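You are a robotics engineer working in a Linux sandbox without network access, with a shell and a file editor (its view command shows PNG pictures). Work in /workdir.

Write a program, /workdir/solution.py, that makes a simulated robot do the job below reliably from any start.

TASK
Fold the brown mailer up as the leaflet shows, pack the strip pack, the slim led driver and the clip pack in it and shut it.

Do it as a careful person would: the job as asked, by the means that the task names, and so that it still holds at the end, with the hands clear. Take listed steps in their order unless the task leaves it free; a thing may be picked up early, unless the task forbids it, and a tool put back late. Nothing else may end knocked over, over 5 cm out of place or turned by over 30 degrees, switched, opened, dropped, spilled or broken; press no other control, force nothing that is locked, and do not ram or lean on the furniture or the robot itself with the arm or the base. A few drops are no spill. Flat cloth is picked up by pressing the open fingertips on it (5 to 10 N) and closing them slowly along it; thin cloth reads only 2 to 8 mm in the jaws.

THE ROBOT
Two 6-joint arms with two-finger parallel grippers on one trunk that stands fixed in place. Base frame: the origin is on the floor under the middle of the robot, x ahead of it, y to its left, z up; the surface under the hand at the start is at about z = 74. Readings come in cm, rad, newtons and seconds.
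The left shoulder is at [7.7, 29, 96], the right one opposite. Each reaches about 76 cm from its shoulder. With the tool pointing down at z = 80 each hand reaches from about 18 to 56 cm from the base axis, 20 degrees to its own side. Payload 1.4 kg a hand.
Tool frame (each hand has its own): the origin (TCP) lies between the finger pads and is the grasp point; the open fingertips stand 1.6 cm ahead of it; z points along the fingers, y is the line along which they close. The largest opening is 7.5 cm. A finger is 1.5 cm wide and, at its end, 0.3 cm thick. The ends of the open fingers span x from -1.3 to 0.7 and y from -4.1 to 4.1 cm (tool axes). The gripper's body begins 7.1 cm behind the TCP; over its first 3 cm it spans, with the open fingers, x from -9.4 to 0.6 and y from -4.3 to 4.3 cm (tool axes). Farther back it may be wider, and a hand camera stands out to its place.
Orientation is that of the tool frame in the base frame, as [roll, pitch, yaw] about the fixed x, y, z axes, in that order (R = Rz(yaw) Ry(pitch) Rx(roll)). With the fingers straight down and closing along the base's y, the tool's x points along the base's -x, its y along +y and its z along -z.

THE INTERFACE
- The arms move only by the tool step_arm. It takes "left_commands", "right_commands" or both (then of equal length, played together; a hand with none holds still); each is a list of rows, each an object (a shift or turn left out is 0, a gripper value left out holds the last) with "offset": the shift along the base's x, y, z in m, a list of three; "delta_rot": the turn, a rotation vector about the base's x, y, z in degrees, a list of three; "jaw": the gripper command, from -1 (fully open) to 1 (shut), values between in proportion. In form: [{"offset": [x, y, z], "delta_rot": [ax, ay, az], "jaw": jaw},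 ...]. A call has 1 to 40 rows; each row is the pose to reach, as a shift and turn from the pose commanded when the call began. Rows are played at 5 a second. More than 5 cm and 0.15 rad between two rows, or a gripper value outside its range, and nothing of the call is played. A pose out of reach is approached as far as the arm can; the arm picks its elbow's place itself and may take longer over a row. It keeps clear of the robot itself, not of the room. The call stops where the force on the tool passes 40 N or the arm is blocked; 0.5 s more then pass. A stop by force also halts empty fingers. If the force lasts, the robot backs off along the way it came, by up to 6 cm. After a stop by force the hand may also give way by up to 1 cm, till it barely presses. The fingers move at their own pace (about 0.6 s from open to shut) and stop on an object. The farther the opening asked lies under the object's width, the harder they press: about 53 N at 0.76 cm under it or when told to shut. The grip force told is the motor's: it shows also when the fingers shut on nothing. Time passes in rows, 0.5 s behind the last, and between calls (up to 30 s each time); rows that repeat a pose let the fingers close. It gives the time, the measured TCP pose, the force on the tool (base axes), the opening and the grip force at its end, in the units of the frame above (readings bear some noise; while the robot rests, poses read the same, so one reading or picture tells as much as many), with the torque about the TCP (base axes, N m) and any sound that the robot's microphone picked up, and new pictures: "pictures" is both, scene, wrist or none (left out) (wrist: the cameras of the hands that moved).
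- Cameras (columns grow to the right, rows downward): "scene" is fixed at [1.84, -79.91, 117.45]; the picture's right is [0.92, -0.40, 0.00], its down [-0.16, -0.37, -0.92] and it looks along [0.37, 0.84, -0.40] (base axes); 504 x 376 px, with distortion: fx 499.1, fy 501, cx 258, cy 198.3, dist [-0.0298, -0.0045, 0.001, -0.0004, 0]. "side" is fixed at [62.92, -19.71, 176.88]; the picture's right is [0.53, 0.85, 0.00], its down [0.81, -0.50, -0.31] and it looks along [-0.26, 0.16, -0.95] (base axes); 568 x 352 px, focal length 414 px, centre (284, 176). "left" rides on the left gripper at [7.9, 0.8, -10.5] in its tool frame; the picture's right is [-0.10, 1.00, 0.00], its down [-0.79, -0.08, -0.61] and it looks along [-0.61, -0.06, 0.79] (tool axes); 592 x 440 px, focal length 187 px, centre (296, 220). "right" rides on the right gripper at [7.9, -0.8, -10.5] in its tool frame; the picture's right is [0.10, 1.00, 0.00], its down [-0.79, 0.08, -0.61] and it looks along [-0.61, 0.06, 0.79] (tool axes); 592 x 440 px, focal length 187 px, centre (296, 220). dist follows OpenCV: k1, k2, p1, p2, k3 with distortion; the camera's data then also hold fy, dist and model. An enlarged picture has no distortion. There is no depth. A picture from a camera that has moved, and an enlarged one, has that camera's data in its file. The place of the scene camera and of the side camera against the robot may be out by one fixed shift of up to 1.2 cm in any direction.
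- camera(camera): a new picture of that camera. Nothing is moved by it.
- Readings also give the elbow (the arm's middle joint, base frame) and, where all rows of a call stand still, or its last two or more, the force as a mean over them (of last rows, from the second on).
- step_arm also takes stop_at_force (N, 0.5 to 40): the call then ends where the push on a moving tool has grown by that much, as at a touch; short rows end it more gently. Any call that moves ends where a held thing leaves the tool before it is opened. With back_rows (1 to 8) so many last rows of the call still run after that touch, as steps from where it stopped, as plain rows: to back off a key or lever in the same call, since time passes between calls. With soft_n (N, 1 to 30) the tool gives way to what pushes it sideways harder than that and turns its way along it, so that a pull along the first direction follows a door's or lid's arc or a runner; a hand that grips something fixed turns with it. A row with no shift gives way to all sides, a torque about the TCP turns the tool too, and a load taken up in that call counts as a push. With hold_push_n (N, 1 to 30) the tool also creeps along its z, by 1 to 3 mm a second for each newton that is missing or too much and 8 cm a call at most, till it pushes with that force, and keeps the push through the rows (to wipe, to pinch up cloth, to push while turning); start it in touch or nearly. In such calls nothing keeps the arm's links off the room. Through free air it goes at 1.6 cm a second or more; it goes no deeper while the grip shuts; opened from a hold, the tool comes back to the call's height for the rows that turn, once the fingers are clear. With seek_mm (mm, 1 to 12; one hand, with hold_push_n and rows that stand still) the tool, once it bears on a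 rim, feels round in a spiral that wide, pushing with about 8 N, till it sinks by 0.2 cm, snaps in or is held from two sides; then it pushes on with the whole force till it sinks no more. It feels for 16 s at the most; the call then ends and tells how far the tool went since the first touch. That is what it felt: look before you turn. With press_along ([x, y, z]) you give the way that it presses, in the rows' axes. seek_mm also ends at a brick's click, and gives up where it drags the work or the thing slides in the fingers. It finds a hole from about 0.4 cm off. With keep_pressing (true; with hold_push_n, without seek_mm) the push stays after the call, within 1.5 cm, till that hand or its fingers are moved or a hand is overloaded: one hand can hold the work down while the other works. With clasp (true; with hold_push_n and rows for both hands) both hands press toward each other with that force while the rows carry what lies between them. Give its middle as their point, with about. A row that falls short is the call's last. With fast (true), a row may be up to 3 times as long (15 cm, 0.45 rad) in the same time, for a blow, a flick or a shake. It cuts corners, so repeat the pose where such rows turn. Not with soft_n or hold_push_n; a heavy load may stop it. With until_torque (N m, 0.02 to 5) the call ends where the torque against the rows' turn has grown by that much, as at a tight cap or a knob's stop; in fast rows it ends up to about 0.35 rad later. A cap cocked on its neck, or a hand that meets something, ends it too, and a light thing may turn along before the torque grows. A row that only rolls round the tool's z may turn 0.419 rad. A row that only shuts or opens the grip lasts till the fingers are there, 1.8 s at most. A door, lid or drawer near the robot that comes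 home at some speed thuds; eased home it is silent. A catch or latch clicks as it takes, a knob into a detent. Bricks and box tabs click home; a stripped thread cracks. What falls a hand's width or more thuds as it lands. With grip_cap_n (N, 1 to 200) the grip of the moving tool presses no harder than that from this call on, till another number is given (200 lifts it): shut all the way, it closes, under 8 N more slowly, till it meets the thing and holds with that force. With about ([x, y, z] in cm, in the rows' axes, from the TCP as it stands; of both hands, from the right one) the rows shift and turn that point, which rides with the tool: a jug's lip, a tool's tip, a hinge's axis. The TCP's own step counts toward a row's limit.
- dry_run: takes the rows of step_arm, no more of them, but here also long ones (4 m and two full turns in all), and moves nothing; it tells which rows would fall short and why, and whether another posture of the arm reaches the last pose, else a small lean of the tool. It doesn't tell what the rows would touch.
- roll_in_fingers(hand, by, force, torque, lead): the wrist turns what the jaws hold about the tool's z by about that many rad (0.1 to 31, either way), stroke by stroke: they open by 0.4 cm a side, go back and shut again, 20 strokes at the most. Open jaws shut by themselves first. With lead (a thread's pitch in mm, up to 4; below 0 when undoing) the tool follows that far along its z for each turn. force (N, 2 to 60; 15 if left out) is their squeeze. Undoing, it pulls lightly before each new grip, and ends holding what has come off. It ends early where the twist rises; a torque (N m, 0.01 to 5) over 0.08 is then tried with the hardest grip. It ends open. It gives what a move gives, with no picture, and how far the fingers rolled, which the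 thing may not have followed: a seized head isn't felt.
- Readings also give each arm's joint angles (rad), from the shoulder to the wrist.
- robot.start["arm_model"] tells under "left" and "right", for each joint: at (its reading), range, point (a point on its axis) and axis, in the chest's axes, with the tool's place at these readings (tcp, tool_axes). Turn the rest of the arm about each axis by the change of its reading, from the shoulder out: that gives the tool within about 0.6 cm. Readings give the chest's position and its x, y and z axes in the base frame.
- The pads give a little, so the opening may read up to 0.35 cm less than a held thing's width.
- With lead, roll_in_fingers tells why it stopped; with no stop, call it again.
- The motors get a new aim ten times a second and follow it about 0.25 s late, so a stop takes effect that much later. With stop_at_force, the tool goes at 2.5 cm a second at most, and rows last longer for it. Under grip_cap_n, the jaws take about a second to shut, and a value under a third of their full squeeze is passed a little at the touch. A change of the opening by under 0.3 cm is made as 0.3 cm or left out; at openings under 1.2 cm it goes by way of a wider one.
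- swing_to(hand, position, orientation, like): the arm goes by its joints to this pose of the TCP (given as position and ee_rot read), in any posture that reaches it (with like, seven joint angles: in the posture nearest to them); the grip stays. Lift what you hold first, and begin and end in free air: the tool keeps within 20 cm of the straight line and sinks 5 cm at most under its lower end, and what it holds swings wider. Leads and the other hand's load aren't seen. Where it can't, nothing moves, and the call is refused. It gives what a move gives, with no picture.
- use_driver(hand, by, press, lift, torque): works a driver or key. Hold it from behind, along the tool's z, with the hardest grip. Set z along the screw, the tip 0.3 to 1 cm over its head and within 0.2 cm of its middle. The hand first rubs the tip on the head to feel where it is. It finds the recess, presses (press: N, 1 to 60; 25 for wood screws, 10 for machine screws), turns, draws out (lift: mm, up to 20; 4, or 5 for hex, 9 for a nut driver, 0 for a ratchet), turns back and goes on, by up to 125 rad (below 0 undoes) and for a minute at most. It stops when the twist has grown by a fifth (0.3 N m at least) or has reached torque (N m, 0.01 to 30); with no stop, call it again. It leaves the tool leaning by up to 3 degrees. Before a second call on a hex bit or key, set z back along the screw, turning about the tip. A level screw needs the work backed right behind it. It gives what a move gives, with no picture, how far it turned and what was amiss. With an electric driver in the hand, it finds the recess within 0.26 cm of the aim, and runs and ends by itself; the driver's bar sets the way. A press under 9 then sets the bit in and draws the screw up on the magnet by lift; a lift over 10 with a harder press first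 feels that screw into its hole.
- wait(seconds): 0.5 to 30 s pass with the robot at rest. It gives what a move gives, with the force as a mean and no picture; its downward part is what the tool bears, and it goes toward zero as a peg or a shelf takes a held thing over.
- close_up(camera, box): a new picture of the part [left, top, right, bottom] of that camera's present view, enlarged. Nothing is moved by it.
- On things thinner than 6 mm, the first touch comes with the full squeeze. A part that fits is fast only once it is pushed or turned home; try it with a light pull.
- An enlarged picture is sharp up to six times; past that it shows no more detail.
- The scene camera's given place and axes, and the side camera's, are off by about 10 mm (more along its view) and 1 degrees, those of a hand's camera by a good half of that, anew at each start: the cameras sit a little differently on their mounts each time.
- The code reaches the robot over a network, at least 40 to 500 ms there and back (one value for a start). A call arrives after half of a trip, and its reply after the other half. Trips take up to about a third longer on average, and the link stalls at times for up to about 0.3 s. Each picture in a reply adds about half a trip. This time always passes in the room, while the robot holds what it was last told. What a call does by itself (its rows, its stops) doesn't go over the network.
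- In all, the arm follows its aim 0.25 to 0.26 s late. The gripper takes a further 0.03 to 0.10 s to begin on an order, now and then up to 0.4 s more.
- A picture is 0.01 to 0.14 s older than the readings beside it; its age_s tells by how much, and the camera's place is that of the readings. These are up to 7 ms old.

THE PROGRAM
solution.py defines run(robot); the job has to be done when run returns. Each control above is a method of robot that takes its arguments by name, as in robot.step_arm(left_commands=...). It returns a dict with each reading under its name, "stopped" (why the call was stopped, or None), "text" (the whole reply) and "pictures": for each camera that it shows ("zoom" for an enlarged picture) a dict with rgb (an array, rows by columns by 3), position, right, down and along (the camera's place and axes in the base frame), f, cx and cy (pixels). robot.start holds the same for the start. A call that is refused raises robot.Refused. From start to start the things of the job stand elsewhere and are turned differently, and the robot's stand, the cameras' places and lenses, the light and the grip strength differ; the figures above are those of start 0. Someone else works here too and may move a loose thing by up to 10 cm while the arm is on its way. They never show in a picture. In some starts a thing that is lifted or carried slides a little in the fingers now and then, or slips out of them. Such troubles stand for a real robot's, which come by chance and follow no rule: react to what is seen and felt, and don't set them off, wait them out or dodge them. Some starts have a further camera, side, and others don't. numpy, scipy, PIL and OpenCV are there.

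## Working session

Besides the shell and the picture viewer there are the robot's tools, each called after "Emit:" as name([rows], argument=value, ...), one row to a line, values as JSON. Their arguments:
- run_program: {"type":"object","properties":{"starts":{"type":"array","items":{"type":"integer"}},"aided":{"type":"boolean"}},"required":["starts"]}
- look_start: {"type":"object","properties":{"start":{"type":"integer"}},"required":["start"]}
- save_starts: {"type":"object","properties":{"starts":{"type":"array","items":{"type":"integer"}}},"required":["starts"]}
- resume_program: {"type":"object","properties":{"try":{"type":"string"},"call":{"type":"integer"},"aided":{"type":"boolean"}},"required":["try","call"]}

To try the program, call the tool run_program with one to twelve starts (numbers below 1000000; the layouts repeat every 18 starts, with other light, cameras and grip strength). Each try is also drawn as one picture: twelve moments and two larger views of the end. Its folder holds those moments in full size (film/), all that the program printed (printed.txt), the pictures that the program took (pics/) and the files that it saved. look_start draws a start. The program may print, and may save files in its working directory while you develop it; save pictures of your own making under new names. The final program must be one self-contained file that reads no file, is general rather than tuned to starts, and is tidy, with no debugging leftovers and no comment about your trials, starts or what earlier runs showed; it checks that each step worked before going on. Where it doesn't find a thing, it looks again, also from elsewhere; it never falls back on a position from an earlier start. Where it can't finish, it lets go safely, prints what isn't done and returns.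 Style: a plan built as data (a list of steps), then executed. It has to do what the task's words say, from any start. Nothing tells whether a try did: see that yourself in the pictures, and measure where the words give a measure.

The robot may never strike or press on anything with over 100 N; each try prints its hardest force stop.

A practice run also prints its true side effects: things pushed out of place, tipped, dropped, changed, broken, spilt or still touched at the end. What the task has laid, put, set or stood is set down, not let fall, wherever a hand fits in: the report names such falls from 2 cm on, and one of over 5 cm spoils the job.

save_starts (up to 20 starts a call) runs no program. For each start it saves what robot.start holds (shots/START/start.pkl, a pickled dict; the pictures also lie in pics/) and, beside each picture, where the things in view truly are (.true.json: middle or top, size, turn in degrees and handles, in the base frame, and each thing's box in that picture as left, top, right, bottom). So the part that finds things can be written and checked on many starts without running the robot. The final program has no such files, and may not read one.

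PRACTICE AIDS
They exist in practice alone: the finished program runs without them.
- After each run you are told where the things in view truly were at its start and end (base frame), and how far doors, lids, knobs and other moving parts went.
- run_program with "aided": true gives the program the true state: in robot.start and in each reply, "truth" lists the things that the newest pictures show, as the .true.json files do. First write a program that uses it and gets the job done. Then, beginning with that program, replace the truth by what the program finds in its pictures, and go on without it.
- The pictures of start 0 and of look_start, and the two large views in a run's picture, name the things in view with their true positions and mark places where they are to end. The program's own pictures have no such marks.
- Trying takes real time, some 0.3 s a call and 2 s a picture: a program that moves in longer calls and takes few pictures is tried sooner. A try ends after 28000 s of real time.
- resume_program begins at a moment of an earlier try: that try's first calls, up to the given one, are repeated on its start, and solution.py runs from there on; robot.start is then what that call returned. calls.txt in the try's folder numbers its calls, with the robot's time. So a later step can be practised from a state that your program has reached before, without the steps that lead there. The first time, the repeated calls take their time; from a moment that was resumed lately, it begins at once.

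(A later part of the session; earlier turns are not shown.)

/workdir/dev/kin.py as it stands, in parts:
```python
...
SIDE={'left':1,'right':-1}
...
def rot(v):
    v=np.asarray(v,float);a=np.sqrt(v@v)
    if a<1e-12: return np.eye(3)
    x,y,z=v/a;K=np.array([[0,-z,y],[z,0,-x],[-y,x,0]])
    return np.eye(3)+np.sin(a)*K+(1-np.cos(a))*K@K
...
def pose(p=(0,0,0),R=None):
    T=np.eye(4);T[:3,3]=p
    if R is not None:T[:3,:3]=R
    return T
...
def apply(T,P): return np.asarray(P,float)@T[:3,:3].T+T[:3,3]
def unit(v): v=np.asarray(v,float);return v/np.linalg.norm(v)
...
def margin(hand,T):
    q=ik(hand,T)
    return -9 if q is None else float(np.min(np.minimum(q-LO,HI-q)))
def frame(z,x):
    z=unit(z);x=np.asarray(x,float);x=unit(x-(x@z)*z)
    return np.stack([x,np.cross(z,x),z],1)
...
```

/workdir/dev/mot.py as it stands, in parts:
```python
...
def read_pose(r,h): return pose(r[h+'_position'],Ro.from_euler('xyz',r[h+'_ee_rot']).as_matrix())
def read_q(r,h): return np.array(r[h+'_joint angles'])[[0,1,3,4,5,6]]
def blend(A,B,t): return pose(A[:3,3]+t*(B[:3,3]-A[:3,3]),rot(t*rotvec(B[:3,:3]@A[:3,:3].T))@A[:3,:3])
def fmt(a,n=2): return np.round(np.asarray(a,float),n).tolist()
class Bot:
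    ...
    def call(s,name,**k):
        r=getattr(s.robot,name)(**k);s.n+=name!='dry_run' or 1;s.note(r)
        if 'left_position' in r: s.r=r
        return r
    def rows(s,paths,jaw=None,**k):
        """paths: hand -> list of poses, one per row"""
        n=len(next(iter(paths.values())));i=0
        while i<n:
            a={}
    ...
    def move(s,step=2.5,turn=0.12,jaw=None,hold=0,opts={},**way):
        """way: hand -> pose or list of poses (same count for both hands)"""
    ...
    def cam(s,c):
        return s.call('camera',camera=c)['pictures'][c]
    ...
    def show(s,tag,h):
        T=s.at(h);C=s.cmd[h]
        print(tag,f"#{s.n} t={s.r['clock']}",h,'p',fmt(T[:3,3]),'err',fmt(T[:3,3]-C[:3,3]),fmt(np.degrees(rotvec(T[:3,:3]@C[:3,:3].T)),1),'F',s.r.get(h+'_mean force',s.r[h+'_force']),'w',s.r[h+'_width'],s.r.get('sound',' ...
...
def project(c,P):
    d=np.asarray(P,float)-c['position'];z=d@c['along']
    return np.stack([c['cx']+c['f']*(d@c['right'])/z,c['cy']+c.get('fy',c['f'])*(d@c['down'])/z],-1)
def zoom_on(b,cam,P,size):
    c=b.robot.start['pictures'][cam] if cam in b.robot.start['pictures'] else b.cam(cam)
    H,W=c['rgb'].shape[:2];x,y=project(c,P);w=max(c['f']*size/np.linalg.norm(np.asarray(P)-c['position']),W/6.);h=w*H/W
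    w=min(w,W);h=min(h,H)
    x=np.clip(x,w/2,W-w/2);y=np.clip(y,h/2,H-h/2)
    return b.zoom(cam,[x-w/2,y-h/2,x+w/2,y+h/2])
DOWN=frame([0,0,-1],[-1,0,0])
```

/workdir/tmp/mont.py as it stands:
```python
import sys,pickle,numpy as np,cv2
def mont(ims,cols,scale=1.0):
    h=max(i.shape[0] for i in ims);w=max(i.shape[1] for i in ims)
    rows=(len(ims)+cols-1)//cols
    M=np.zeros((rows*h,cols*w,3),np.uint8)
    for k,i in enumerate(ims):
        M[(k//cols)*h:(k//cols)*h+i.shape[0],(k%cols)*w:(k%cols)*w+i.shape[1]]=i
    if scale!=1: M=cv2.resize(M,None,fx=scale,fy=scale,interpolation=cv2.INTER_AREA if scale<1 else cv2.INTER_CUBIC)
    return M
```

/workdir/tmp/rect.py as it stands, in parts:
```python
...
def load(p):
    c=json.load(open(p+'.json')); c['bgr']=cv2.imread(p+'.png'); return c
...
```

Emit:
run_program(starts=[4])

```text
start 4: the program ran to its end; ended at 20 s after 13 calls; force stops 0; side effects: none; picture: runs/004_start4/film.png
truly, at the start (base frame, cm): brown mailer middle [27.7, 2.2, 74.1], turned -91.0 degrees; strip pack middle [37.5, -27.1, 74.8], turned -171.0 degrees; brown mailer inside top [28.1, 2.1, 74.3], turned -91.0 degrees; slim led driver middle [44.5, 20.0, 74.9], turned 38.0 degrees; clip pack middle [22.7, 30.9, 74.8], turned 17.0 degrees; brown mailer right outer wall middle [27.4, -11.0, 74.1], turned to -0.0 degrees (shut 90.0, open 0.0); brown mailer right back ear middle [36.5, -10.2, 74.1], turned to 0.0 degrees (shut 90.0, open 0.0); brown mailer right wall top middle [27.3, -14.7, 74.1], turned to 0.0 degrees (shut 90.0, open 0.0); brown mailer right inner wall middle [27.2, -18.3, 74.1], turned to 0.0 degrees (shut 90.0, open 0.0); brown mailer left inner wall middle [28.2, 22.7, 74.1],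 turned to 0.0 degrees (shut 90.0, open 0.0); brown mailer left wall top middle [28.2, 19.0, 74.1], turned to 0.0 degrees (shut 90.0, open 0.0); brown mailer right front ear middle [18.3, -9.7, 74.1], turned to -0.0 degrees (shut 90.0, open 0.0); brown mailer left outer wall middle [28.1, 15.4, 74.1], turned to -0.0 degrees (shut 90.0, open 0.0); brown mailer back wall middle [37.0, 1.9, 74.1], turned to -0.0 degrees (shut 90.0, open 0.0); brown mailer left back ear middle [37.1, 14.1, 74.1], turned to 0.0 degrees (shut 90.0, open 0.0); brown mailer right lid wing middle [45.8, -9.5, 74.1], turned to 0.0 degrees (shut 90.0, open 0.0)
truly, at the end (base frame, cm): brown mailer middle [27.7, 2.2, 74.1], turned -91.0 degrees; strip pack middle [37.5, -27.1, 74.8], turned -171.0 degrees; brown mailer inside top [28.1, 2.1, 74.3], turned -91.0 degrees; slim led driver middle [44.5, 20.0, 74.9], turned 38.0 degrees; clip pack middle [22.7, 30.9, 74.8], turned 17.0 degrees; brown mailer right back ear middle [36.5, -10.2, 74.1], turned to 0.0 degrees (shut 90.0, open 0.0); brown mailer right lid wing middle [45.8, -9.5, 74.1], turned to 0.0 degrees (shut 90.0, open 0.0); brown mailer right inner wall middle [27.2, -18.3, 74.1], turned to 0.0 degrees (shut 90.0, open 0.0); brown mailer right wall top middle [27.3, -14.7, 74.1], turned to 0.0 degrees (shut 90.0, open 0.0); brown mailer right outer wall middle [27.4, -11.0, 74.1], turned to -0.0 degrees (shut 90.0, open 0.0); brown mailer back wall middle [37.0, 1.9, 74.1], turned to -0.0 degrees (shut 90.0, open 0.0); brown mailer lid middle [46.1, 1.7, 74.1], turned to -0.0 degrees (shut 90.0, open 0.0); brown mailer left inner wall middle [28.2, 22.7, 74.1], turned to 0.0 degrees (shut 90.0, open 0.0); brown mailer right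 front ear middle [18.3, -9.7, 74.1], turned to -0.0 degrees (shut 90.0, open 0.0); brown mailer left wall top middle [28.2, 19.0, 74.1], turned to 0.0 degrees (shut 90.0, open 0.0); brown mailer tuck flap middle [54.8, 1.5, 74.1], turned to -0.0 degrees (shut 90.0, open 0.0)
truly, parts that move: brown mailer right outer wall turns from 90 (shut) to 0 (open) degrees: -0 at the start, -0 to -0 on the way, -0 at the end; brown mailer right back ear turns from 90 (shut) to 0 (open) degrees: 0 at the start, 0 to 0 on the way, 0 at the end; brown mailer right wall top turns from 90 (shut) to 0 (open) degrees: 0 at the start, 0 to 0 on the way, 0 at the end; brown mailer right inner wall turns from 90 (shut) to 0 (open) degrees: 0 at the start, 0 to 0 on the way, 0 at the end; brown mailer left inner wall turns from 90 (shut) to 0 (open) degrees: 0 at the start, 0 to 0 on the way, 0 at the end; brown mailer left wall top turns from 90 (shut) to 0 (open) degrees: 0 at the start, 0 to 0 on the way, 0 at the end; brown mailer right front ear turns from 90 (shut) to 0 (open) degrees: -0 at the start, -0 to -0 on the way, -0 at the end; brown mailer left outer wall turns from 90 (shut) to 0 (open) degrees: -0 at the start, -0 to -0 on the way, -0 at the end
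  !! out of range right -1.05 [40.0, -15.0, 88.0]
g #2 t=6.1 right p [39.95, -18.07, 89.57] err [-0.05, -3.07, 1.57] [0.1, 0.2, 74.5] F [3.1, 0.0, 1.0] w 7.49 
[0.23, 0.3, 1.82, 1.03, 1.57, 2.06]
  !! out of range right -1.03 [40.0, -15.0, 88.0]
g #5 t=10.5 right p [40.03, -18.12, 89.73] err [0.03, -3.12, 1.73] [0.0, 0.2, 74.0] F [0.92, -0.07, 0.5] w 7.49 
[0.27, 0.52, 1.5, 1.13, 1.57, 0.54]
  !! out of range right -1.03 [40.0, -15.0, 88.0]
g #8 t=15.0 right p [40.01, -18.06, 89.6] err [0.01, -3.06, 1.6] [0.2, 0.3, 74.5] F [3.5, 0.3, 0.17] w 0.0 
[0.23, 0.3, 1.82, 1.03, 1.57, 2.05]
  !! out of range right -1.03 [40.0, -15.0, 88.0]
g #11 t=19.4 right p [40.05, -18.15, 89.64] err [0.05, -3.15, 1.64] [0.0, -0.2, 73.9] F [-3.01, -0.92, -0.44] w 0.0 
[0.27, 0.52, 1.51, 1.12, 1.57, 0.54]
```

```bash
cd /workdir; cat > solution.py <<'E'
import sys;sys.path.insert(0,'/workdir/dev')
from mot import *
def run(robot):
    b=Bot(robot);data=[]
    c=robot.start['pictures']['scene']
    b.move(right=pose([40,-22,92],DOWN),left=pose([18,48,105],DOWN))
    p=np.array([40,-10,95.]);v=p+[0,0,8]-c['position'];v=unit([v[0],v[1],0])
    for jaw in (-1,1):
        for x in (-np.cross([0,0,1],v),v):
            b.move(right=pose(p,frame([0,0,-1],x)),jaw={'right':jaw},hold=3)
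            b.show('g','right');print(fmt(read_q(b.r,'right')))
            z=zoom_on(b,'scene',p+[0,0,12],44);data.append((b.r,z))
            z=zoom_on(b,'scene',p+[0,0,3],22);data.append((b.r,z))
    pickle.dump(data,open('data.pkl','wb'))
E
```

```text
(no output)
```

Emit:
run_program(starts=[4], aided=true)

```text
start 4: the program ran to its end; ended at 18 s after 13 calls; force stops 0; side effects: none; picture: runs/005_start4/film.png
truly, at the start (base frame, cm): brown mailer middle [27.7, 2.2, 74.1], turned -91.0 degrees; strip pack middle [37.5, -27.1, 74.8], turned -171.0 degrees; brown mailer inside top [28.1, 2.1, 74.3], turned -91.0 degrees; slim led driver middle [44.5, 20.0, 74.9], turned 38.0 degrees; clip pack middle [22.7, 30.9, 74.8], turned 17.0 degrees; brown mailer right outer wall middle [27.4, -11.0, 74.1], turned to -0.0 degrees (shut 90.0, open 0.0); brown mailer right back ear middle [36.5, -10.2, 74.1], turned to 0.0 degrees (shut 90.0, open 0.0); brown mailer right wall top middle [27.3, -14.7, 74.1], turned to 0.0 degrees (shut 90.0, open 0.0); brown mailer right inner wall middle [27.2, -18.3, 74.1], turned to 0.0 degrees (shut 90.0, open 0.0); brown mailer left inner wall middle [28.2, 22.7, 74.1], turned to 0.0 degrees (shut 90.0, open 0.0); brown mailer left wall top middle [28.2, 19.0, 74.1], turned to 0.0 degrees (shut 90.0, open 0.0); brown mailer right front ear middle [18.3, -9.7, 74.1], turned to -0.0 degrees (shut 90.0, open 0.0); brown mailer left outer wall middle [28.1, 15.4, 74.1], turned to -0.0 degrees (shut 90.0, open 0.0); brown mailer back wall middle [37.0, 1.9, 74.1], turned to -0.0 degrees (shut 90.0, open 0.0); brown mailer left back ear middle [37.1, 14.1, 74.1], turned to 0.0 degrees (shut 90.0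, open 0.0); brown mailer right lid wing middle [45.8, -9.5, 74.1], turned to 0.0 degrees (shut 90.0, open 0.0)
truly, at the end (base frame, cm): brown mailer middle [27.7, 2.2, 74.1], turned -91.0 degrees; strip pack middle [37.5, -27.1, 74.8], turned -171.0 degrees; brown mailer inside top [28.1, 2.1, 74.3], turned -91.0 degrees; slim led driver middle [44.5, 20.0, 74.9], turned 38.0 degrees; clip pack middle [22.7, 30.9, 74.8], turned 17.0 degrees; brown mailer right back ear middle [36.5, -10.2, 74.1], turned to 0.0 degrees (shut 90.0, open 0.0); brown mailer back wall middle [37.0, 1.9, 74.1], turned to -0.0 degrees (shut 90.0, open 0.0); brown mailer right lid wing middle [45.8, -9.5, 74.1], turned to 0.0 degrees (shut 90.0, open 0.0); brown mailer right outer wall middle [27.4, -11.0, 74.1], turned to -0.0 degrees (shut 90.0, open 0.0); brown mailer lid middle [46.1, 1.7, 74.1], turned to -0.0 degrees (shut 90.0, open 0.0); brown mailer right wall top middle [27.3, -14.7, 74.1], turned to 0.0 degrees (shut 90.0, open 0.0); brown mailer right inner wall middle [27.2, -18.3, 74.1], turned to 0.0 degrees (shut 90.0, open 0.0); brown mailer tuck flap middle [54.8, 1.5, 74.1], turned to -0.0 degrees (shut 90.0, open 0.0); brown mailer right front ear middle [18.3, -9.7, 74.1], turned to -0.0 degrees (shut 90.0, open 0.0); brown mailer left back ear middle [37.1, 14.1, 74.1], turned to 0.0 degrees (shut 90.0, open 0.0); brown mailer front wall middle [18.5, 2.4, 74.1], turned to 0.0 degrees (shut 90.0, open 0.0)
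truly, parts that move: brown mailer right outer wall turns from 90 (shut) to 0 (open) degrees: -0 at the start, -0 to -0 on the way, -0 at the end; brown mailer right back ear turns from 90 (shut) to 0 (open) degrees: 0 at the start, 0 to 0 on the way, 0 at the end; brown mailer right wall top turns from 90 (shut) to 0 (open) degrees: 0 at the start, 0 to 0 on the way, 0 at the end; brown mailer right inner wall turns from 90 (shut) to 0 (open) degrees: 0 at the start, 0 to 0 on the way, 0 at the end; brown mailer left inner wall turns from 90 (shut) to 0 (open) degrees: 0 at the start, 0 to 0 on the way, 0 at the end; brown mailer left wall top turns from 90 (shut) to 0 (open) degrees: 0 at the start, 0 to 0 on the way, 0 at the end; brown mailer right front ear turns from 90 (shut) to 0 (open) degrees: -0 at the start, -0 to -0 on the way, -0 at the end; brown mailer left outer wall turns from 90 (shut) to 0 (open) degrees: -0 at the start, -0 to -0 on the way, -0 at the end
  !! out of range left -0.06 [18.0, 48.0, 105.0]
g #2 t=4.7 right p [37.41, -6.69, 96.98] err [-2.59, 3.31, 1.98] [0.5, -0.3, 0.3] F [-3.74, -2.14, -1.61] w 7.49 
[0.58, 0.63, 1.03, 1.47, 1.57, 0.56]
g #5 t=9.1 right p [37.39, -6.57, 97.0] err [-2.61, 3.43, 2.0] [-0.0, 0.2, 0.0] F [0.26, 0.04, -0.59] w 7.49 
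[0.73, 0.6, 1.08, 1.46, 1.57, -0.86]
g #8 t=13.7 right p [37.43, -6.54, 96.95] err [-2.57, 3.46, 1.95] [-0.1, 0.2, 0.6] F [2.33, 1.88, 0.21] w 0.0 
[0.58, 0.66, 1.0, 1.5, 1.57, 0.55]
g #11 t=18.1 right p [37.37, -6.6, 96.85] err [-2.63, 3.4, 1.85] [-0.1, 0.4, -0.3] F [0.58, 0.35, -0.77] w 0.0 
[0.73, 0.61, 1.08, 1.46, 1.57, -0.86]
```

```bash
cd /workdir; python3 - <<'E'
import sys;sys.path.insert(0,'tmp');sys.path.insert(0,'dev')
from mont import *
from mot import *
D=pickle.load(open('runs/005_start4/data.pkl','rb'))
ims=[]
for k,(r,z) in enumerate(D):
    T=read_pose(r,'right');side=(k//2)%2==0
    S=20 if k%2==0 else 40
    a=np.arange(-16,16,1/S) if k%2==0 else np.arange(-11,5,1/S) if side else np.arange(-8,8,1/S)
    zz=np.arange(-28,4,1/S) if k%2==0 else np.arange(-12,4,1/S)
    P=np.zeros((len(zz),len(a),3));P[...,0 if side else 1]=a[None];P[...,2]=zz[:,None]
    m=project(z,apply(T,P)).astype(np.float32)-.5
    im=cv2.remap(z['rgb'][...,::-1],m[...,0],m[...,1],cv2.INTER_CUBIC)
    im=(255*(im/255.)**0.6).astype(np.uint8).copy()
    st=2 if k%2==0 else 1
    for u in range(int(a[0]),int(a[-1])+1):
        for w in range(int(zz[0]),int(zz[-1])+1):
            if u%st==0 and w%st==0: cv2.circle(im,(int((u-a[0])*S),int((w-zz[0])*S)),3 if u==0 and w==0 else 1,(0,0,255) if u==0 or w==0 else (255,255,0),-1)
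    ims.append(im)
cv2.imwrite('tmp/a.png',mont([ims[i] for i in (0,2,6,1,3,7)],3))
E
```

```text
(no output)
```

View /workdir/tmp/a.png

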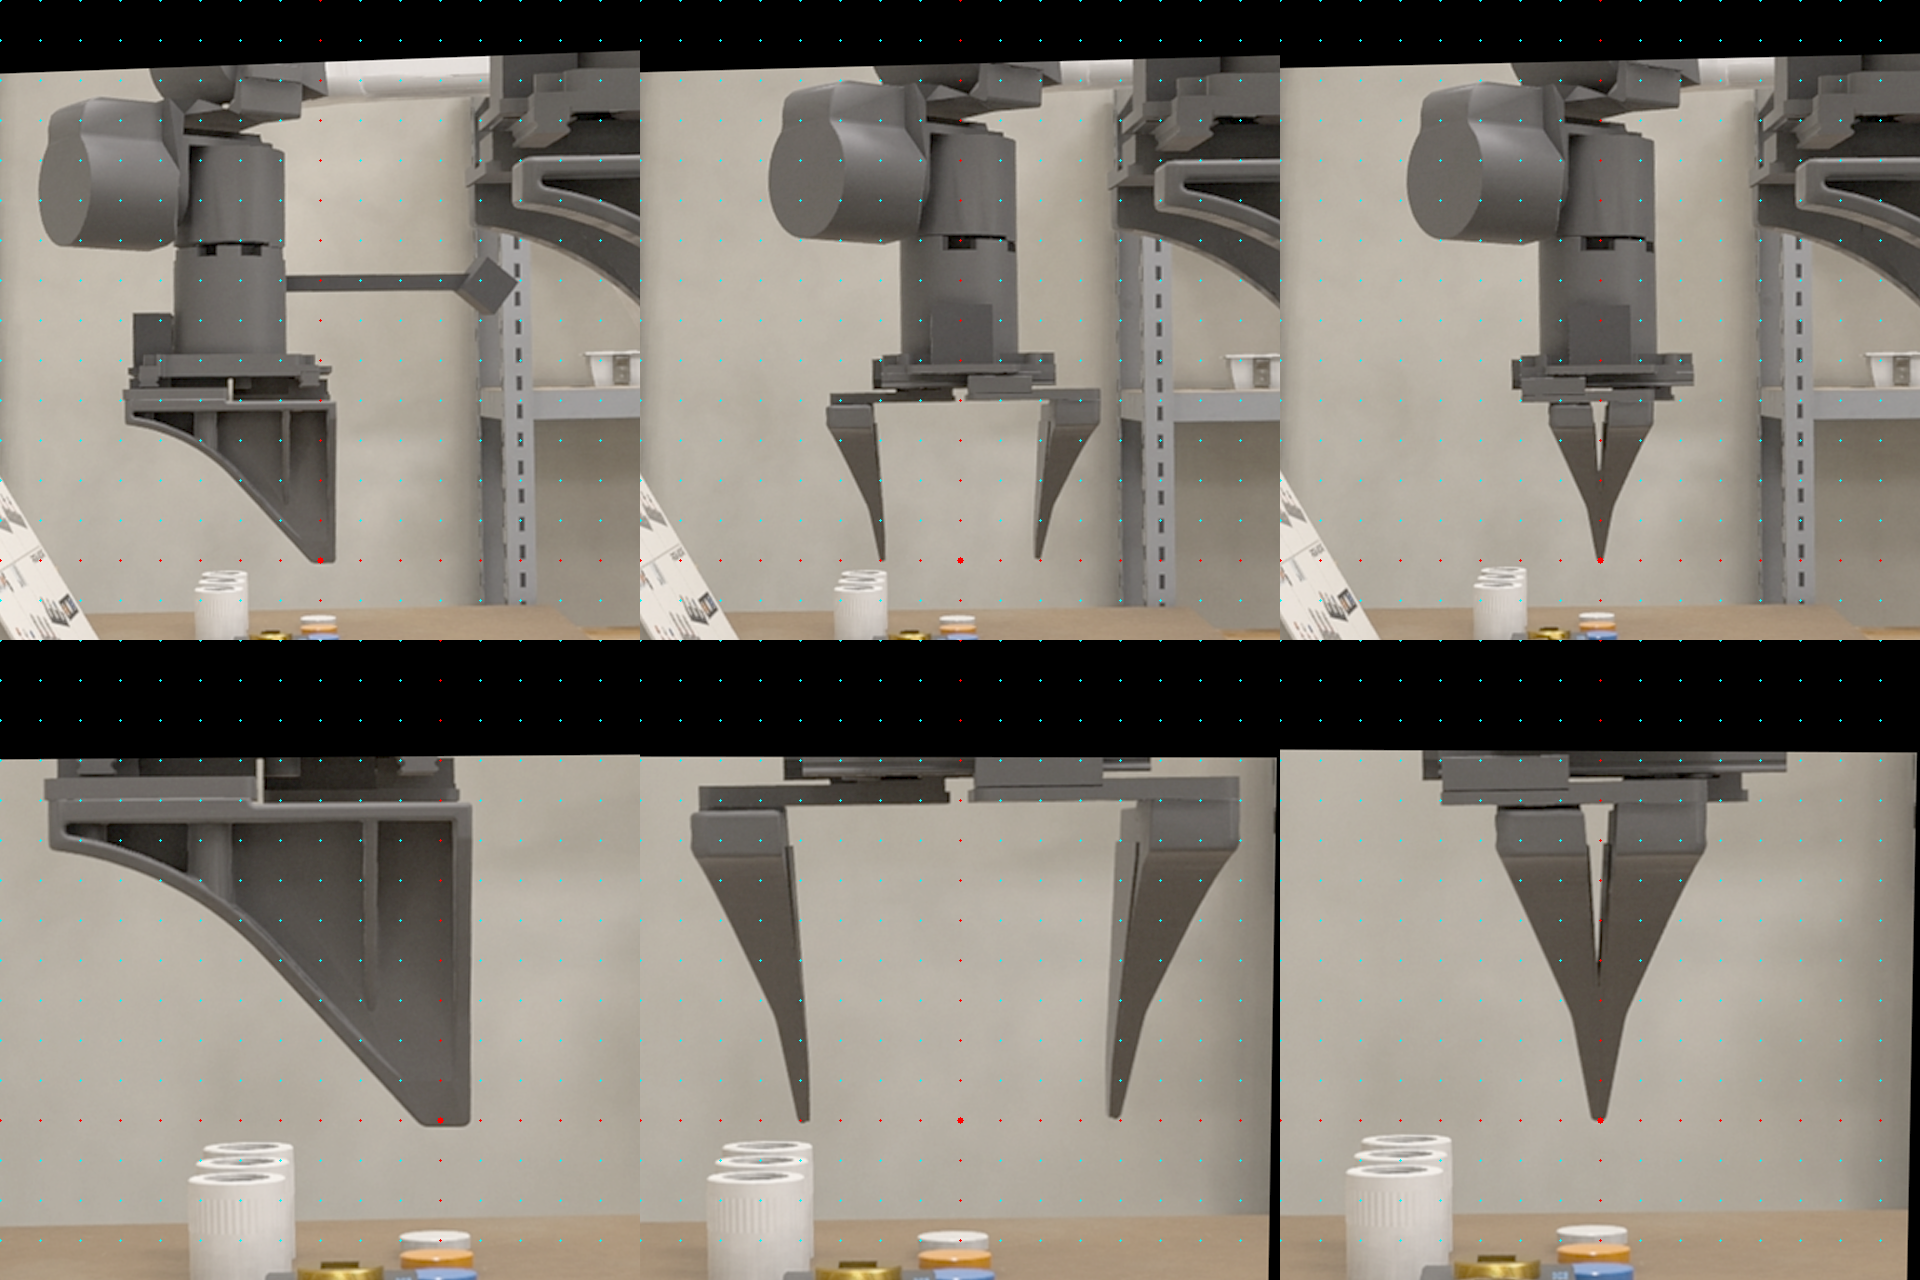

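```bash
cd /workdir; python3 - <<'E'
import re
s=open('dev/mot.py').read()
s=s.replace("""        if 'left_position' in r: s.r=r
""","""        if 'left_position' in r:
            s.r=r
            odd=[l for l in r['text'].split('\\n') if not l.startswith(('clock','left_','right_','chest','left joints','right joints'))]
            if odd: print('  note #%d:'%s.n,odd)
""")
open('dev/mot.py','w').write(s)
E
cat > solution.py <<'E'
import sys;sys.path.insert(0,'/workdir/dev')
from mot import *
def run(robot):
    b=Bot(robot);data=[];rng=np.random.default_rng(1)
    m=b.truth['brown mailer'];c=np.array(m['centre'])
    park={h:pose([28,38*SIDE[h],98],DOWN) for h in SIDE}
    b.move(**park)
    for h in SIDE:
        s=SIDE[h];k=0
        for jaw in (-1,0,1):
            b.move(**{h:park[h]},jaw={h:jaw},hold=4);data.append((h,b.r,b.cam(h)))
        while k<22:
            p=c+[rng.uniform(-4,14),s*rng.uniform(-4,18),rng.uniform(4,16)]
            R=rot([0,0,rng.uniform(-1.3,1.3)])@DOWN
            R=rot([-s*rng.uniform(-.2,.8),-rng.uniform(-.15,.6),0])@R
            T=pose(p,R)
            if min(margin(h,blend(b.cmd[h],T,t)) for t in np.linspace(0,1,12))<0.05: continue
            if apply(T,[8.4,0,-12])[0]<20 or apply(T,[-9.4,0,-6])[2]<78: continue
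            b.move(**{h:T},hold=2);b.show('c',h);data.append((h,b.r,b.cam(h)));k+=1
        b.move(**{h:pose(b.cmd[h][:3,3]*[1,1,0]+[0,0,95],b.cmd[h][:3,:3])})
        b.move(**{h:park[h]})
    pickle.dump((robot.start,data),open('data.pkl','wb'))
E
```

```text
(no output)
```

Emit:
run_program(starts=[2,10,15], aided=true)

```text
start 2: the program ran to its end; ended at 174 s after 105 calls; force stops 0; side effects: none; picture: runs/006_start2/film.png
truly, at the start (base frame, cm): brown mailer middle [36.3, 6.1, 74.1], turned -97.0 degrees; strip pack middle [26.1, -25.4, 74.8], turned -113.0 degrees; brown mailer inside top [36.7, 6.0, 74.3], turned -97.0 degrees; slim led driver middle [41.6, 39.9, 74.9], turned -89.0 degrees; clip pack middle [58.9, 34.8, 74.8], turned 174.0 degrees; brown mailer right front ear middle [25.9, -4.9, 74.1], turned to -0.0 degrees (shut 90.0, open 0.0); blue plug middle [26.3, 65.8, 74.7], turned -90.0 degrees; brown mailer right outer wall middle [34.8, -7.0, 74.1], turned to -0.0 degrees (shut 90.0, open 0.0); brown mailer right wall top middle [34.4, -10.7, 74.1], turned to 0.0 degrees (shut 90.0, open 0.0); brown mailer right inner wall middle [33.9, -14.3, 74.1], turned to 0.0 degrees (shut 90.0, open 0.0); brown mailer front wall middle [27.2, 7.1, 74.1], turned to 0.0 degrees (shut 90.0, open 0.0); blue test lead middle [40.7, 65.7, 74.3]; brown mailer right back ear middle [44.0, -7.0, 74.1], turned to 0.0 degrees (shut 90.0, open 0.0); brown mailer back wall middle [45.5, 5.0, 74.1], turned to -0.0 degrees (shut 90.0, open 0.0); brown mailer left front ear middle [28.7, 19.2, 74.1], turned to -0.0 degrees (shut 90.0, open 0.0); brown mailer right lid wing middle [53.3, -7.2, 74.1], turned to 0.0 degrees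 (shut 90.0, open 0.0)
truly, at the end (base frame, cm): brown mailer middle [36.3, 6.1, 74.1], turned -97.0 degrees; strip pack middle [26.1, -25.4, 74.8], turned -113.0 degrees; brown mailer inside top [36.7, 6.0, 74.3], turned -97.0 degrees; slim led driver middle [41.6, 39.9, 74.9], turned -89.0 degrees; clip pack middle [58.9, 34.8, 74.8], turned 174.0 degrees; brown mailer left inner wall middle [38.7, 26.4, 74.1], turned to 0.0 degrees (shut 90.0, open 0.0); brown mailer left wall top middle [38.3, 22.8, 74.1], turned to 0.0 degrees (shut 90.0, open 0.0); brown mailer left front ear middle [28.7, 19.2, 74.1], turned to -0.0 degrees (shut 90.0, open 0.0); brown mailer right inner wall middle [33.9, -14.3, 74.1], turned to 0.0 degrees (shut 90.0, open 0.0); brown mailer left outer wall middle [37.8, 19.2, 74.1], turned to -0.0 degrees (shut 90.0, open 0.0); brown mailer right wall top middle [34.4, -10.7, 74.1], turned to 0.0 degrees (shut 90.0, open 0.0); blue plug middle [26.3, 65.8, 74.7], turned -90.0 degrees; brown mailer left back ear middle [46.8, 17.1, 74.1], turned to 0.0 degrees (shut 90.0, open 0.0); brown mailer right outer wall middle [34.8, -7.0, 74.1], turned to -0.0 degrees (shut 90.0, open 0.0); brown mailer right front ear middle [25.9, -4.9, 74.1], turned to -0.0 degrees (shut 90.0, open 0.0); blue test lead middle [40.7, 65.7, 74.3]
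truly, parts that move: brown mailer right front ear turns from 90 (shut) to 0 (open) degrees: -0 at the start, -0 to -0 on the way, -0 at the end; brown mailer right outer wall turns from 90 (shut) to 0 (open) degrees: -0 at the start, -0 to -0 on the way, -0 at the end; brown mailer right wall top turns from 90 (shut) to 0 (open) degrees: 0 at the start, 0 to 0 on the way, 0 at the end; brown mailer right inner wall turns from 90 (shut) to 0 (open) degrees: 0 at the start, 0 to 0 on the way, 0 at the end; brown mailer front wall turns from 90 (shut) to 0 (open) degrees: 0 at the start, 0 to 0 on the way, 0 at the end; brown mailer right back ear turns from 90 (shut) to 0 (open) degrees: 0 at the start, 0 to 0 on the way, 0 at the end; brown mailer back wall turns from 90 (shut) to 0 (open) degrees: -0 at the start, -0 to -0 on the way, -0 at the end; brown mailer left front ear turns from 90 (shut) to 0 (open) degrees: -0 at the start, -0 to -0 on the way, -0 at the end
 0.01, -0.04] [-0.6, -0.2, -0.1] F [4.07, 1.92, -1.15] w 0.0 
c #66 t=112.0 right p [49.49, 1.34, 81.37] err [-0.18, 0.08, -0.27] [0.0, 0.4, 0.0] F [1.59, 1.81, -0.5] w 0.0 
c #68 t=114.7 right p [35.59, 1.32, 80.7] err [-0.09, -0.15, -0.18] [-0.5, 0.3, 0.3] F [0.74, 1.8, -1.64] w 0.0 
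c #70 t=118.6 right p [43.57, -5.23, 84.17] err [0.02, -0.07, -0.19] [-0.3, 0.1, 0.0] F [1.02, 0.64, -1.83] w 0.0 
c #72 t=121.1 right p [35.96, -11.67, 87.08] err [0.04, -0.03, -0.12] [-0.4, -0.1, -0.4] F [0.84, 0.08, -2.4] w 0.0 
c #74 t=123.8 right p [39.26, -1.07, 78.28] err [0.09, -0.09, -0.02] [-0.4, 0.3, -0.4] F [-2.32, -0.94, 1.29] w 0.0 
c #76 t=126.7 right p [50.32, 4.45, 88.52] err [0.04, 0.12, 0.23] [0.4, -0.0, 0.1] F [-4.64, -2.34, -0.31] w 0.0 
c #78 t=129.8 right p [38.74, -6.68, 78.41] err [-0.09, -0.04, -0.01] [-0.2, 0.4, 0.4] F [2.78, 1.83, -1.14] w 0.0 
c #80 t=132.5 right p [34.57, 5.08, 84.68] err [-0.03, -0.12, -0.16] [-0.7, 0.1, 0.1] F [2.39, 1.95, -0.88] w 0.0 
c #82 t=135.4 right p [47.8, -6.05, 85.38] err [-0.0, -0.04, 0.06] [-0.4, -0.3, -0.1] F [-3.93, -0.76, 0.68] w 0.0 
c #84 t=139.3 right p [33.51, -11.08, 84.52] err [-0.14, 0.0, -0.06] [0.3, 0.4, -0.0] F [2.41, 1.44, -0.56] w 0.0 
c #86 t=141.8 right p [35.18, -1.22, 79.95] err [0.1, -0.09, 0.12] [0.1, -0.3, 0.3] F [-1.54, -1.83, 0.61] w 0.0 
c #88 t=144.6 right p [49.65, -7.4, 86.12] err [0.18, 0.02, -0.04] [-0.4, -0.4, -0.4] F [-0.95, -0.13, 0.15] w 0.0 
c #90 t=147.7 right p [34.44, 2.22, 79.3] err [0.01, 0.05, 0.08] [0.3, -0.3, 0.3] F [-3.62, -3.15, 0.45] w 0.0 
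c #92 t=150.3 right p [37.54, 7.94, 87.06] err [0.05, -0.01, 0.07] [-0.2, -0.4, -0.1] F [-4.5, -3.73, 0.13] w 0.0 
c #94 t=153.4 right p [40.1, -4.76, 80.12] err [0.07, 0.21, 0.14] [0.3, -0.2, 0.3] F [-3.47, -2.66, 0.61] w 0.0 
c #96 t=157.3 right p [36.18, 0.92, 83.5] err [-0.02, -0.06, -0.16] [-0.2, -0.1, -0.2] F [4.36, 3.85, -0.2] w 0.0 
c #98 t=160.0 right p [47.18, 8.67, 79.42] err [0.01, -0.07, 0.2] [-0.5, -0.0, -0.5] F [-4.99, -3.48, 0.75] w 0.0 
c #100 t=162.7 right p [34.67, 1.64, 82.07] err [-0.01, 0.05, -0.1] [0.1, 0.1, 0.2] F [4.29, 3.18, -1.15] w 0.0 
c #102 t=167.6 right p [48.96, -3.55, 79.6] err [-0.02, 0.04, 0.1] [-0.2, -0.1, 0.3] F [-4.14, -1.73, 0.74] w 0.0 
  !! out of range right -9 [48.98, -3.59, 95.0]
  note #104: ['right hand out of reach, approached as far as the arm can: row 6 (row 6: joint 4 at its end (1 is at the shoulder); short by 0.9 cm and 0.0 rad)']
  !! out of range right -0.12 [28.0, -38.0, 98.0]

start 10: the program ran to its end; ended at 177 s after 105 calls; force stops 0; side effects: none; picture: runs/006_start10/film.png
truly, at the start (base frame, cm): brown mailer middle [35.2, 0.4, 74.1], turned -97.0 degrees; strip pack middle [47.4, -32.2, 74.8], turned 11.0 degrees; brown mailer inside top [35.6, 0.4, 74.3], turned -97.0 degrees; slim led driver middle [47.4, 36.3, 74.9], turned 14.0 degrees; clip pack middle [45.1, 49.2, 74.8], turned -107.0 degrees; brown mailer right front ear middle [24.8, -10.6, 74.1], turned to -0.0 degrees (shut 90.0, open 0.0); brown mailer left inner wall middle [37.6, 20.8, 74.1], turned to 0.0 degrees (shut 90.0, open 0.0); brown mailer front wall middle [26.1, 1.5, 74.1], turned to 0.0 degrees (shut 90.0, open 0.0); brown mailer left wall top middle [37.2, 17.2, 74.1], turned to 0.0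 degrees (shut 90.0, open 0.0); brown mailer right outer wall middle [33.7, -12.7, 74.1], turned to -0.0 degrees (shut 90.0, open 0.0); brown mailer left front ear middle [27.6, 13.5, 74.1], turned to -0.0 degrees (shut 90.0, open 0.0); brown mailer left outer wall middle [36.8, 13.5, 74.1], turned to -0.0 degrees (shut 90.0, open 0.0); brown mailer right wall top middle [33.3, -16.4, 74.1], turned to 0.0 degrees (shut 90.0, open 0.0); brown mailer right inner wall middle [32.9, -20.0, 74.1], turned to 0.0 degrees (shut 90.0, open 0.0); brown mailer right back ear middle [42.9, -12.7, 74.1], turned to 0.0 degrees (shut 90.0, open 0.0); brown mailer left back ear middle [45.7, 11.4, 74.1], turned to 0.0 degrees (shut 90.0, open 0.0)
truly, at the end (base frame, cm): brown mailer middle [35.2, 0.4, 74.1], turned -97.0 degrees; strip pack middle [47.4, -32.2, 74.8], turned 11.0 degrees; brown mailer inside top [35.6, 0.4, 74.3], turned -97.0 degrees; slim led driver middle [47.4, 36.3, 74.9], turned 14.0 degrees; clip pack middle [45.1, 49.2, 74.8], turned -107.0 degrees; brown mailer right inner wall middle [32.9, -20.0, 74.1], turned to 0.0 degrees (shut 90.0, open 0.0); brown mailer left inner wall middle [37.6, 20.8, 74.1], turned to 0.0 degrees (shut 90.0, open 0.0); brown mailer left wall top middle [37.2, 17.2, 74.1], turned to 0.0 degrees (shut 90.0, open 0.0); brown mailer right wall top middle [33.3, -16.4, 74.1], turned to 0.0 degrees (shut 90.0, open 0.0); brown mailer left front ear middle [27.6, 13.5, 74.1], turned to -0.0 degrees (shut 90.0, open 0.0); brown mailer left outer wall middle [36.8, 13.5, 74.1], turned to -0.0 degrees (shut 90.0, open 0.0); brown mailer right outer wall middle [33.7, -12.7, 74.1], turned to -0.0 degrees (shut 90.0, open 0.0); brown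 mailer right front ear middle [24.8, -10.6, 74.1], turned to -0.0 degrees (shut 90.0, open 0.0); brown mailer right back ear middle [42.9, -12.7, 74.1], turned to 0.0 degrees (shut 90.0, open 0.0); brown mailer left back ear middle [45.7, 11.4, 74.1], turned to 0.0 degrees (shut 90.0, open 0.0); blue plug middle [31.3, 70.8, 74.7], turned -90.0 degrees
truly, parts that move: brown mailer right front ear turns from 90 (shut) to 0 (open) degrees: -0 at the start, -0 to -0 on the way, -0 at the end; brown mailer left inner wall turns from 90 (shut) to 0 (open) degrees: 0 at the start, 0 to 0 on the way, 0 at the end; brown mailer front wall turns from 90 (shut) to 0 (open) degrees: 0 at the start, 0 to 0 on the way, 0 at the end; brown mailer left wall top turns from 90 (shut) to 0 (open) degrees: 0 at the start, 0 to 0 on the way, 0 at the end; brown mailer right outer wall turns from 90 (shut) to 0 (open) degrees: -0 at the start, -0 to -0 on the way, -0 at the end; brown mailer left front ear turns from 90 (shut) to 0 (open) degrees: -0 at the start, -0 to -0 on the way, -0 at the end; brown mailer left outer wall turns from 90 (shut) to 0 (open) degrees: -0 at the start, -0 to -0 on the way, -0 at the end; brown mailer right wall top turns from 90 (shut) to 0 (open) degrees: 0 at the start, 0 to 0 on the way, 0 at the end
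6.66, 79.06] err [-0.08, -0.05, 0.03] [0.1, -0.5, 0.4] F [-4.14, -2.46, 0.21] w 0.0 
c #62 t=107.7 right p [40.3, -12.92, 81.53] err [-0.01, -0.05, -0.11] [-0.4, 0.1, -0.1] F [3.04, 1.28, -0.48] w 0.0 
c #64 t=110.4 right p [48.52, -4.28, 81.79] err [-0.05, 0.16, 0.15] [0.7, 0.0, -0.2] F [-3.88, -3.33, 0.26] w 0.0 
c #66 t=113.0 right p [34.49, -4.11, 80.72] err [-0.09, 0.12, -0.16] [-0.3, 0.5, 0.1] F [1.75, 2.22, -1.11] w 0.0 
c #68 t=117.0 right p [42.5, -10.82, 84.4] err [0.05, 0.04, 0.04] [-0.3, -0.2, 0.1] F [0.27, 0.09, -2.21] w 0.0 
c #70 t=119.5 right p [34.9, -17.58, 87.22] err [0.08, -0.24, 0.02] [-0.1, -0.2, -0.3] F [0.79, 0.61, -0.26] w 0.0 
c #72 t=122.2 right p [38.09, -6.79, 78.51] err [0.02, -0.11, 0.21] [-0.4, 0.4, -0.4] F [-1.82, -0.53, 1.2] w 0.0 
c #74 t=126.2 right p [44.62, -5.13, 80.71] err [-0.05, 0.21, 0.1] [0.3, -0.0, -0.4] F [-5.3, -3.96, 0.67] w 0.0 
c #76 t=129.8 right p [49.14, -1.42, 88.0] err [-0.04, -0.05, -0.29] [-0.5, 0.3, 0.2] F [4.3, 1.86, -0.42] w 0.0 
c #78 t=132.9 right p [37.68, -12.2, 78.36] err [-0.05, 0.14, -0.06] [0.1, 0.2, 0.3] F [1.66, 1.06, -0.75] w 0.0 
c #80 t=135.6 right p [33.4, -0.53, 84.79] err [-0.1, -0.03, -0.05] [-0.6, 0.2, 0.1] F [1.94, 1.39, -1.16] w 0.0 
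c #82 t=138.5 right p [46.78, -11.59, 85.44] err [0.08, 0.12, 0.12] [-0.5, 0.0, -0.1] F [-3.27, -0.09, 0.7] w 0.0 
c #84 t=142.4 right p [32.51, -16.79, 84.52] err [-0.04, -0.01, -0.06] [0.2, 0.3, -0.6] F [2.12, 0.38, -0.37] w 0.0 
c #86 t=144.9 right p [34.25, -6.8, 79.87] err [0.27, 0.03, 0.04] [0.3, -0.2, 0.1] F [-1.02, -1.45, 0.58] w 0.0 
c #88 t=147.8 right p [48.38, -13.18, 86.2] err [0.01, -0.06, 0.04] [-0.4, 0.1, -0.2] F [-4.17, -0.11, 0.19] w 0.0 
c #90 t=150.9 right p [33.19, -3.54, 79.28] err [-0.14, -0.01, 0.06] [0.4, -0.2, 0.4] F [-2.93, -2.64, 0.88] w 0.0 
c #92 t=153.4 right p [36.62, 2.18, 87.08] err [0.23, -0.07, 0.09] [-0.0, -0.4, -0.3] F [-2.7, -1.48, 0.24] w 0.0 
c #94 t=156.6 right p [39.02, -10.53, 80.09] err [0.09, 0.14, 0.11] [0.5, -0.1, 0.2] F [-2.36, -1.21, 0.58] w 0.0 
c #96 t=160.5 right p [35.13, -4.8, 83.42] err [0.03, -0.08, -0.24] [-0.3, -0.0, -0.2] F [0.1, 0.15, -1.83] w 0.0 
c #98 t=163.2 right p [46.06, 2.87, 79.29] err [-0.01, -0.17, 0.07] [-0.3, 0.3, -0.3] F [-3.88, -2.45, 0.6] w 0.0 
c #100 t=166.0 right p [33.75, -4.02, 82.13] err [0.17, 0.09, -0.04] [0.3, -0.1, 0.1] F [1.11, 0.9, -0.39] w 0.0 
c #102 t=170.9 right p [47.97, -9.34, 79.68] err [0.09, -0.05, 0.18] [-0.2, -0.5, 0.4] F [-4.88, -0.91, 0.63] w 0.0

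start 15: the program ran to its end; ended at 162 s after 105 calls; force stops 0; side effects: none; picture: runs/006_start15/film.png
truly, at the start (base frame, cm): brown mailer middle [32.9, -2.9, 74.1], turned -103.0 degrees; strip pack middle [31.5, -38.4, 74.8], turned 74.0 degrees; brown mailer inside top [33.3, -3.0, 74.3], turned -103.0 degrees; slim led driver middle [28.6, 34.2, 74.9], turned 127.0 degrees; clip pack middle [53.6, 17.9, 74.8], turned 3.0 degrees; brown mailer right outer wall middle [29.9, -15.7, 74.1], turned to -0.0 degrees (shut 90.0, open 0.0); brown mailer left front ear middle [26.9, 11.0, 74.1], turned to -0.0 degrees (shut 90.0, open 0.0); brown mailer left outer wall middle [36.0, 10.0, 74.1], turned to -0.0 degrees (shut 90.0, open 0.0); brown mailer right wall top middle [29.0, -19.3, 74.1], turned to 0.0 degrees (shut 90.0, open 0.0); brown mailer left wall top middle [36.8, 13.5, 74.1], turned to 0.0 degrees (shut 90.0, open 0.0); brown mailer right back ear middle [39.0, -16.8, 74.1], turned to 0.0 degrees (shut 90.0, open 0.0); brown mailer right inner wall middle [28.2, -22.8, 74.1], turned to 0.0 degrees (shut 90.0, open 0.0); brown mailer left inner wall middle [37.7, 17.1, 74.1], turned to 0.0 degrees (shut 90.0, open 0.0); brown mailer right front ear middle [21.2, -12.6, 74.1], turned to -0.0 degrees (shut 90.0, open 0.0); brown mailer front wall middle [24.0, -0.7, 74.1], turned to 0.0 degrees (shut 90.0, open 0.0); brown mailer back wall middle [41.9, -5.0, 74.1], turned to -0.0 degrees (shut 90.0, open 0.0)
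truly, at the end (base frame, cm): brown mailer middle [32.9, -2.9, 74.1], turned -103.0 degrees; strip pack middle [31.5, -38.4, 74.8], turned 74.0 degrees; brown mailer inside top [33.3, -3.0, 74.3], turned -103.0 degrees; slim led driver middle [28.6, 34.2, 74.9], turned 127.0 degrees; clip pack middle [53.6, 17.9, 74.8], turned 3.0 degrees; brown mailer right inner wall middle [28.2, -22.8, 74.1], turned to 0.0 degrees (shut 90.0, open 0.0); brown mailer right wall top middle [29.0, -19.3, 74.1], turned to 0.0 degrees (shut 90.0, open 0.0); brown mailer right outer wall middle [29.9, -15.7, 74.1], turned to -0.0 degrees (shut 90.0, open 0.0); brown mailer right back ear middle [39.0, -16.8, 74.1], turned to 0.0 degrees (shut 90.0, open 0.0); brown mailer left inner wall middle [37.7, 17.1, 74.1], turned to 0.0 degrees (shut 90.0, open 0.0); brown mailer right front ear middle [21.2, -12.6, 74.1], turned to -0.0 degrees (shut 90.0, open 0.0); brown mailer left wall top middle [36.8, 13.5, 74.1], turned to 0.0 degrees (shut 90.0, open 0.0); brown mailer left front ear middle [26.9, 11.0, 74.1], turned to -0.0 degrees (shut 90.0, open 0.0); blue plug middle [21.3, 65.8, 74.7], turned -90.0 degrees; brown mailer right lid wing middle [48.2, -18.0, 74.1], turned to 0.0 degrees (shut 90.0, open 0.0); blue test lead middle [35.7, 65.7, 74.3]
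truly, parts that move: brown mailer right outer wall turns from 90 (shut) to 0 (open) degrees: -0 at the start, -0 to -0 on the way, -0 at the end; brown mailer left front ear turns from 90 (shut) to 0 (open) degrees: -0 at the start, -0 to -0 on the way, -0 at the end; brown mailer left outer wall turns from 90 (shut) to 0 (open) degrees: -0 at the start, -0 to -0 on the way, -0 at the end; brown mailer right wall top turns from 90 (shut) to 0 (open) degrees: 0 at the start, 0 to 0 on the way, 0 at the end; brown mailer left wall top turns from 90 (shut) to 0 (open) degrees: 0 at the start, 0 to 0 on the way, 0 at the end; brown mailer right back ear turns from 90 (shut) to 0 (open) degrees: 0 at the start, 0 to 0 on the way, 0 at the end; brown mailer right inner wall turns from 90 (shut) to 0 (open) degrees: 0 at the start, 0 to 0 on the way, 0 at the end; brown mailer left inner wall turns from 90 (shut) to 0 (open) degrees: 0 at the start, 0 to 0 on the way, 0 at the end
 79.09] err [0.13, -0.02, 0.06] [0.1, -0.6, 0.3] F [-3.46, -1.53, 0.66] w 0.0 
c #62 t=97.5 right p [37.91, -16.25, 81.55] err [-0.1, -0.08, -0.09] [-0.3, 0.1, -0.5] F [3.25, 1.1, -0.93] w 0.0 
c #64 t=99.9 right p [46.16, -7.66, 81.65] err [-0.11, 0.08, 0.01] [0.5, 0.2, 0.0] F [-1.77, -0.99, 0.52] w 0.0 
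c #66 t=102.4 right p [32.25, -7.72, 80.78] err [-0.03, -0.19, -0.1] [-0.3, 0.2, 0.1] F [1.23, 1.75, -1.13] w 0.0 
c #68 t=106.0 right p [40.24, -14.23, 84.42] err [0.09, -0.07, 0.06] [-0.1, -0.3, 0.2] F [-2.31, -0.65, 0.62] w 0.0 
c #70 t=108.2 right p [32.51, -20.68, 87.25] err [-0.01, -0.04, 0.05] [-0.3, 0.0, -0.4] F [-3.02, 0.31, 0.06] w 0.0 
c #72 t=110.6 right p [35.73, -10.05, 78.39] err [-0.04, -0.07, 0.09] [-0.2, 0.3, -0.5] F [-0.83, -0.06, 1.37] w 0.0 
c #74 t=114.2 right p [42.28, -8.44, 80.69] err [-0.09, 0.2, 0.08] [0.5, -0.1, -0.6] F [-3.7, -2.4, 0.13] w 0.0 
c #76 t=117.4 right p [46.92, -4.77, 88.07] err [0.04, -0.1, -0.22] [-0.3, 0.2, 0.0] F [3.84, 1.08, -0.63] w 0.0 
c #78 t=120.2 right p [35.33, -15.52, 78.4] err [-0.1, 0.12, -0.02] [0.1, 0.2, 0.2] F [1.47, 0.86, -0.67] w 0.0 
c #80 t=122.6 right p [44.45, -15.13, 85.35] err [0.05, -0.12, 0.03] [-0.5, -0.3, 0.3] F [-3.52, -0.08, 0.74] w 0.0 
c #82 t=126.2 right p [30.03, -20.04, 84.54] err [-0.22, 0.04, -0.04] [0.2, 0.4, -0.4] F [2.16, 0.1, -0.22] w 0.0 
c #84 t=128.4 right p [31.61, -9.93, 79.96] err [-0.07, 0.2, 0.13] [0.7, -0.1, 0.1] F [-0.26, -0.4, 0.28] w 0.0 
c #86 t=131.1 right p [46.08, -16.5, 86.19] err [0.01, -0.08, 0.03] [-0.3, -0.3, -0.2] F [-3.73, 0.2, 0.19] w 0.0 
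c #88 t=133.9 right p [31.02, -6.79, 79.25] err [-0.01, 0.04, 0.03] [0.3, -0.0, 0.3] F [-2.39, -1.33, 0.63] w 0.0 
c #90 t=136.1 right p [34.17, -1.02, 86.94] err [0.08, 0.03, -0.05] [-0.1, -0.5, -0.2] F [-3.75, -2.0, 0.37] w 0.0 
c #92 t=138.9 right p [36.65, -13.8, 80.0] err [0.02, 0.17, 0.02] [0.2, -0.3, 0.4] F [-3.52, -1.92, 0.31] w 0.0 
c #94 t=142.5 right p [32.85, -7.98, 83.53] err [0.05, 0.04, -0.13] [-0.3, -0.4, -0.7] F [0.39, -0.07, -0.93] w 0.0 
c #96 t=144.9 right p [43.85, -0.21, 79.31] err [0.08, 0.05, 0.09] [-0.2, -0.0, -0.2] F [-3.27, -1.65, 0.86] w 0.0 
c #98 t=147.4 right p [31.27, -7.26, 82.06] err [-0.01, 0.15, -0.11] [0.4, 0.1, 0.2] F [2.78, 1.65, -1.12] w 0.0 
c #100 t=152.0 right p [45.66, -12.57, 79.61] err [0.08, 0.02, 0.11] [-0.2, -0.3, 0.4] F [-4.55, -0.87, 0.89] w 0.0 
c #102 t=156.6 right p [40.13, -12.45, 78.33] err [-0.14, 0.01, -0.15] [-0.1, 0.3, -0.4] F [2.02, 1.08, -2.01] w 0.0
```

```bash
cd /workdir; python3 - <<'E'
import sys;sys.path.insert(0,'tmp');sys.path.insert(0,'dev')
from mont import *
st,D=pickle.load(open('runs/006_start10/data.pkl','rb'))
ims=[D[i][2]['rgb'][...,::-1] for i in (0,1,2,5,9,30)]
cv2.imwrite('tmp/a.png',mont(ims,3))
E
```

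```text
(no output)
```

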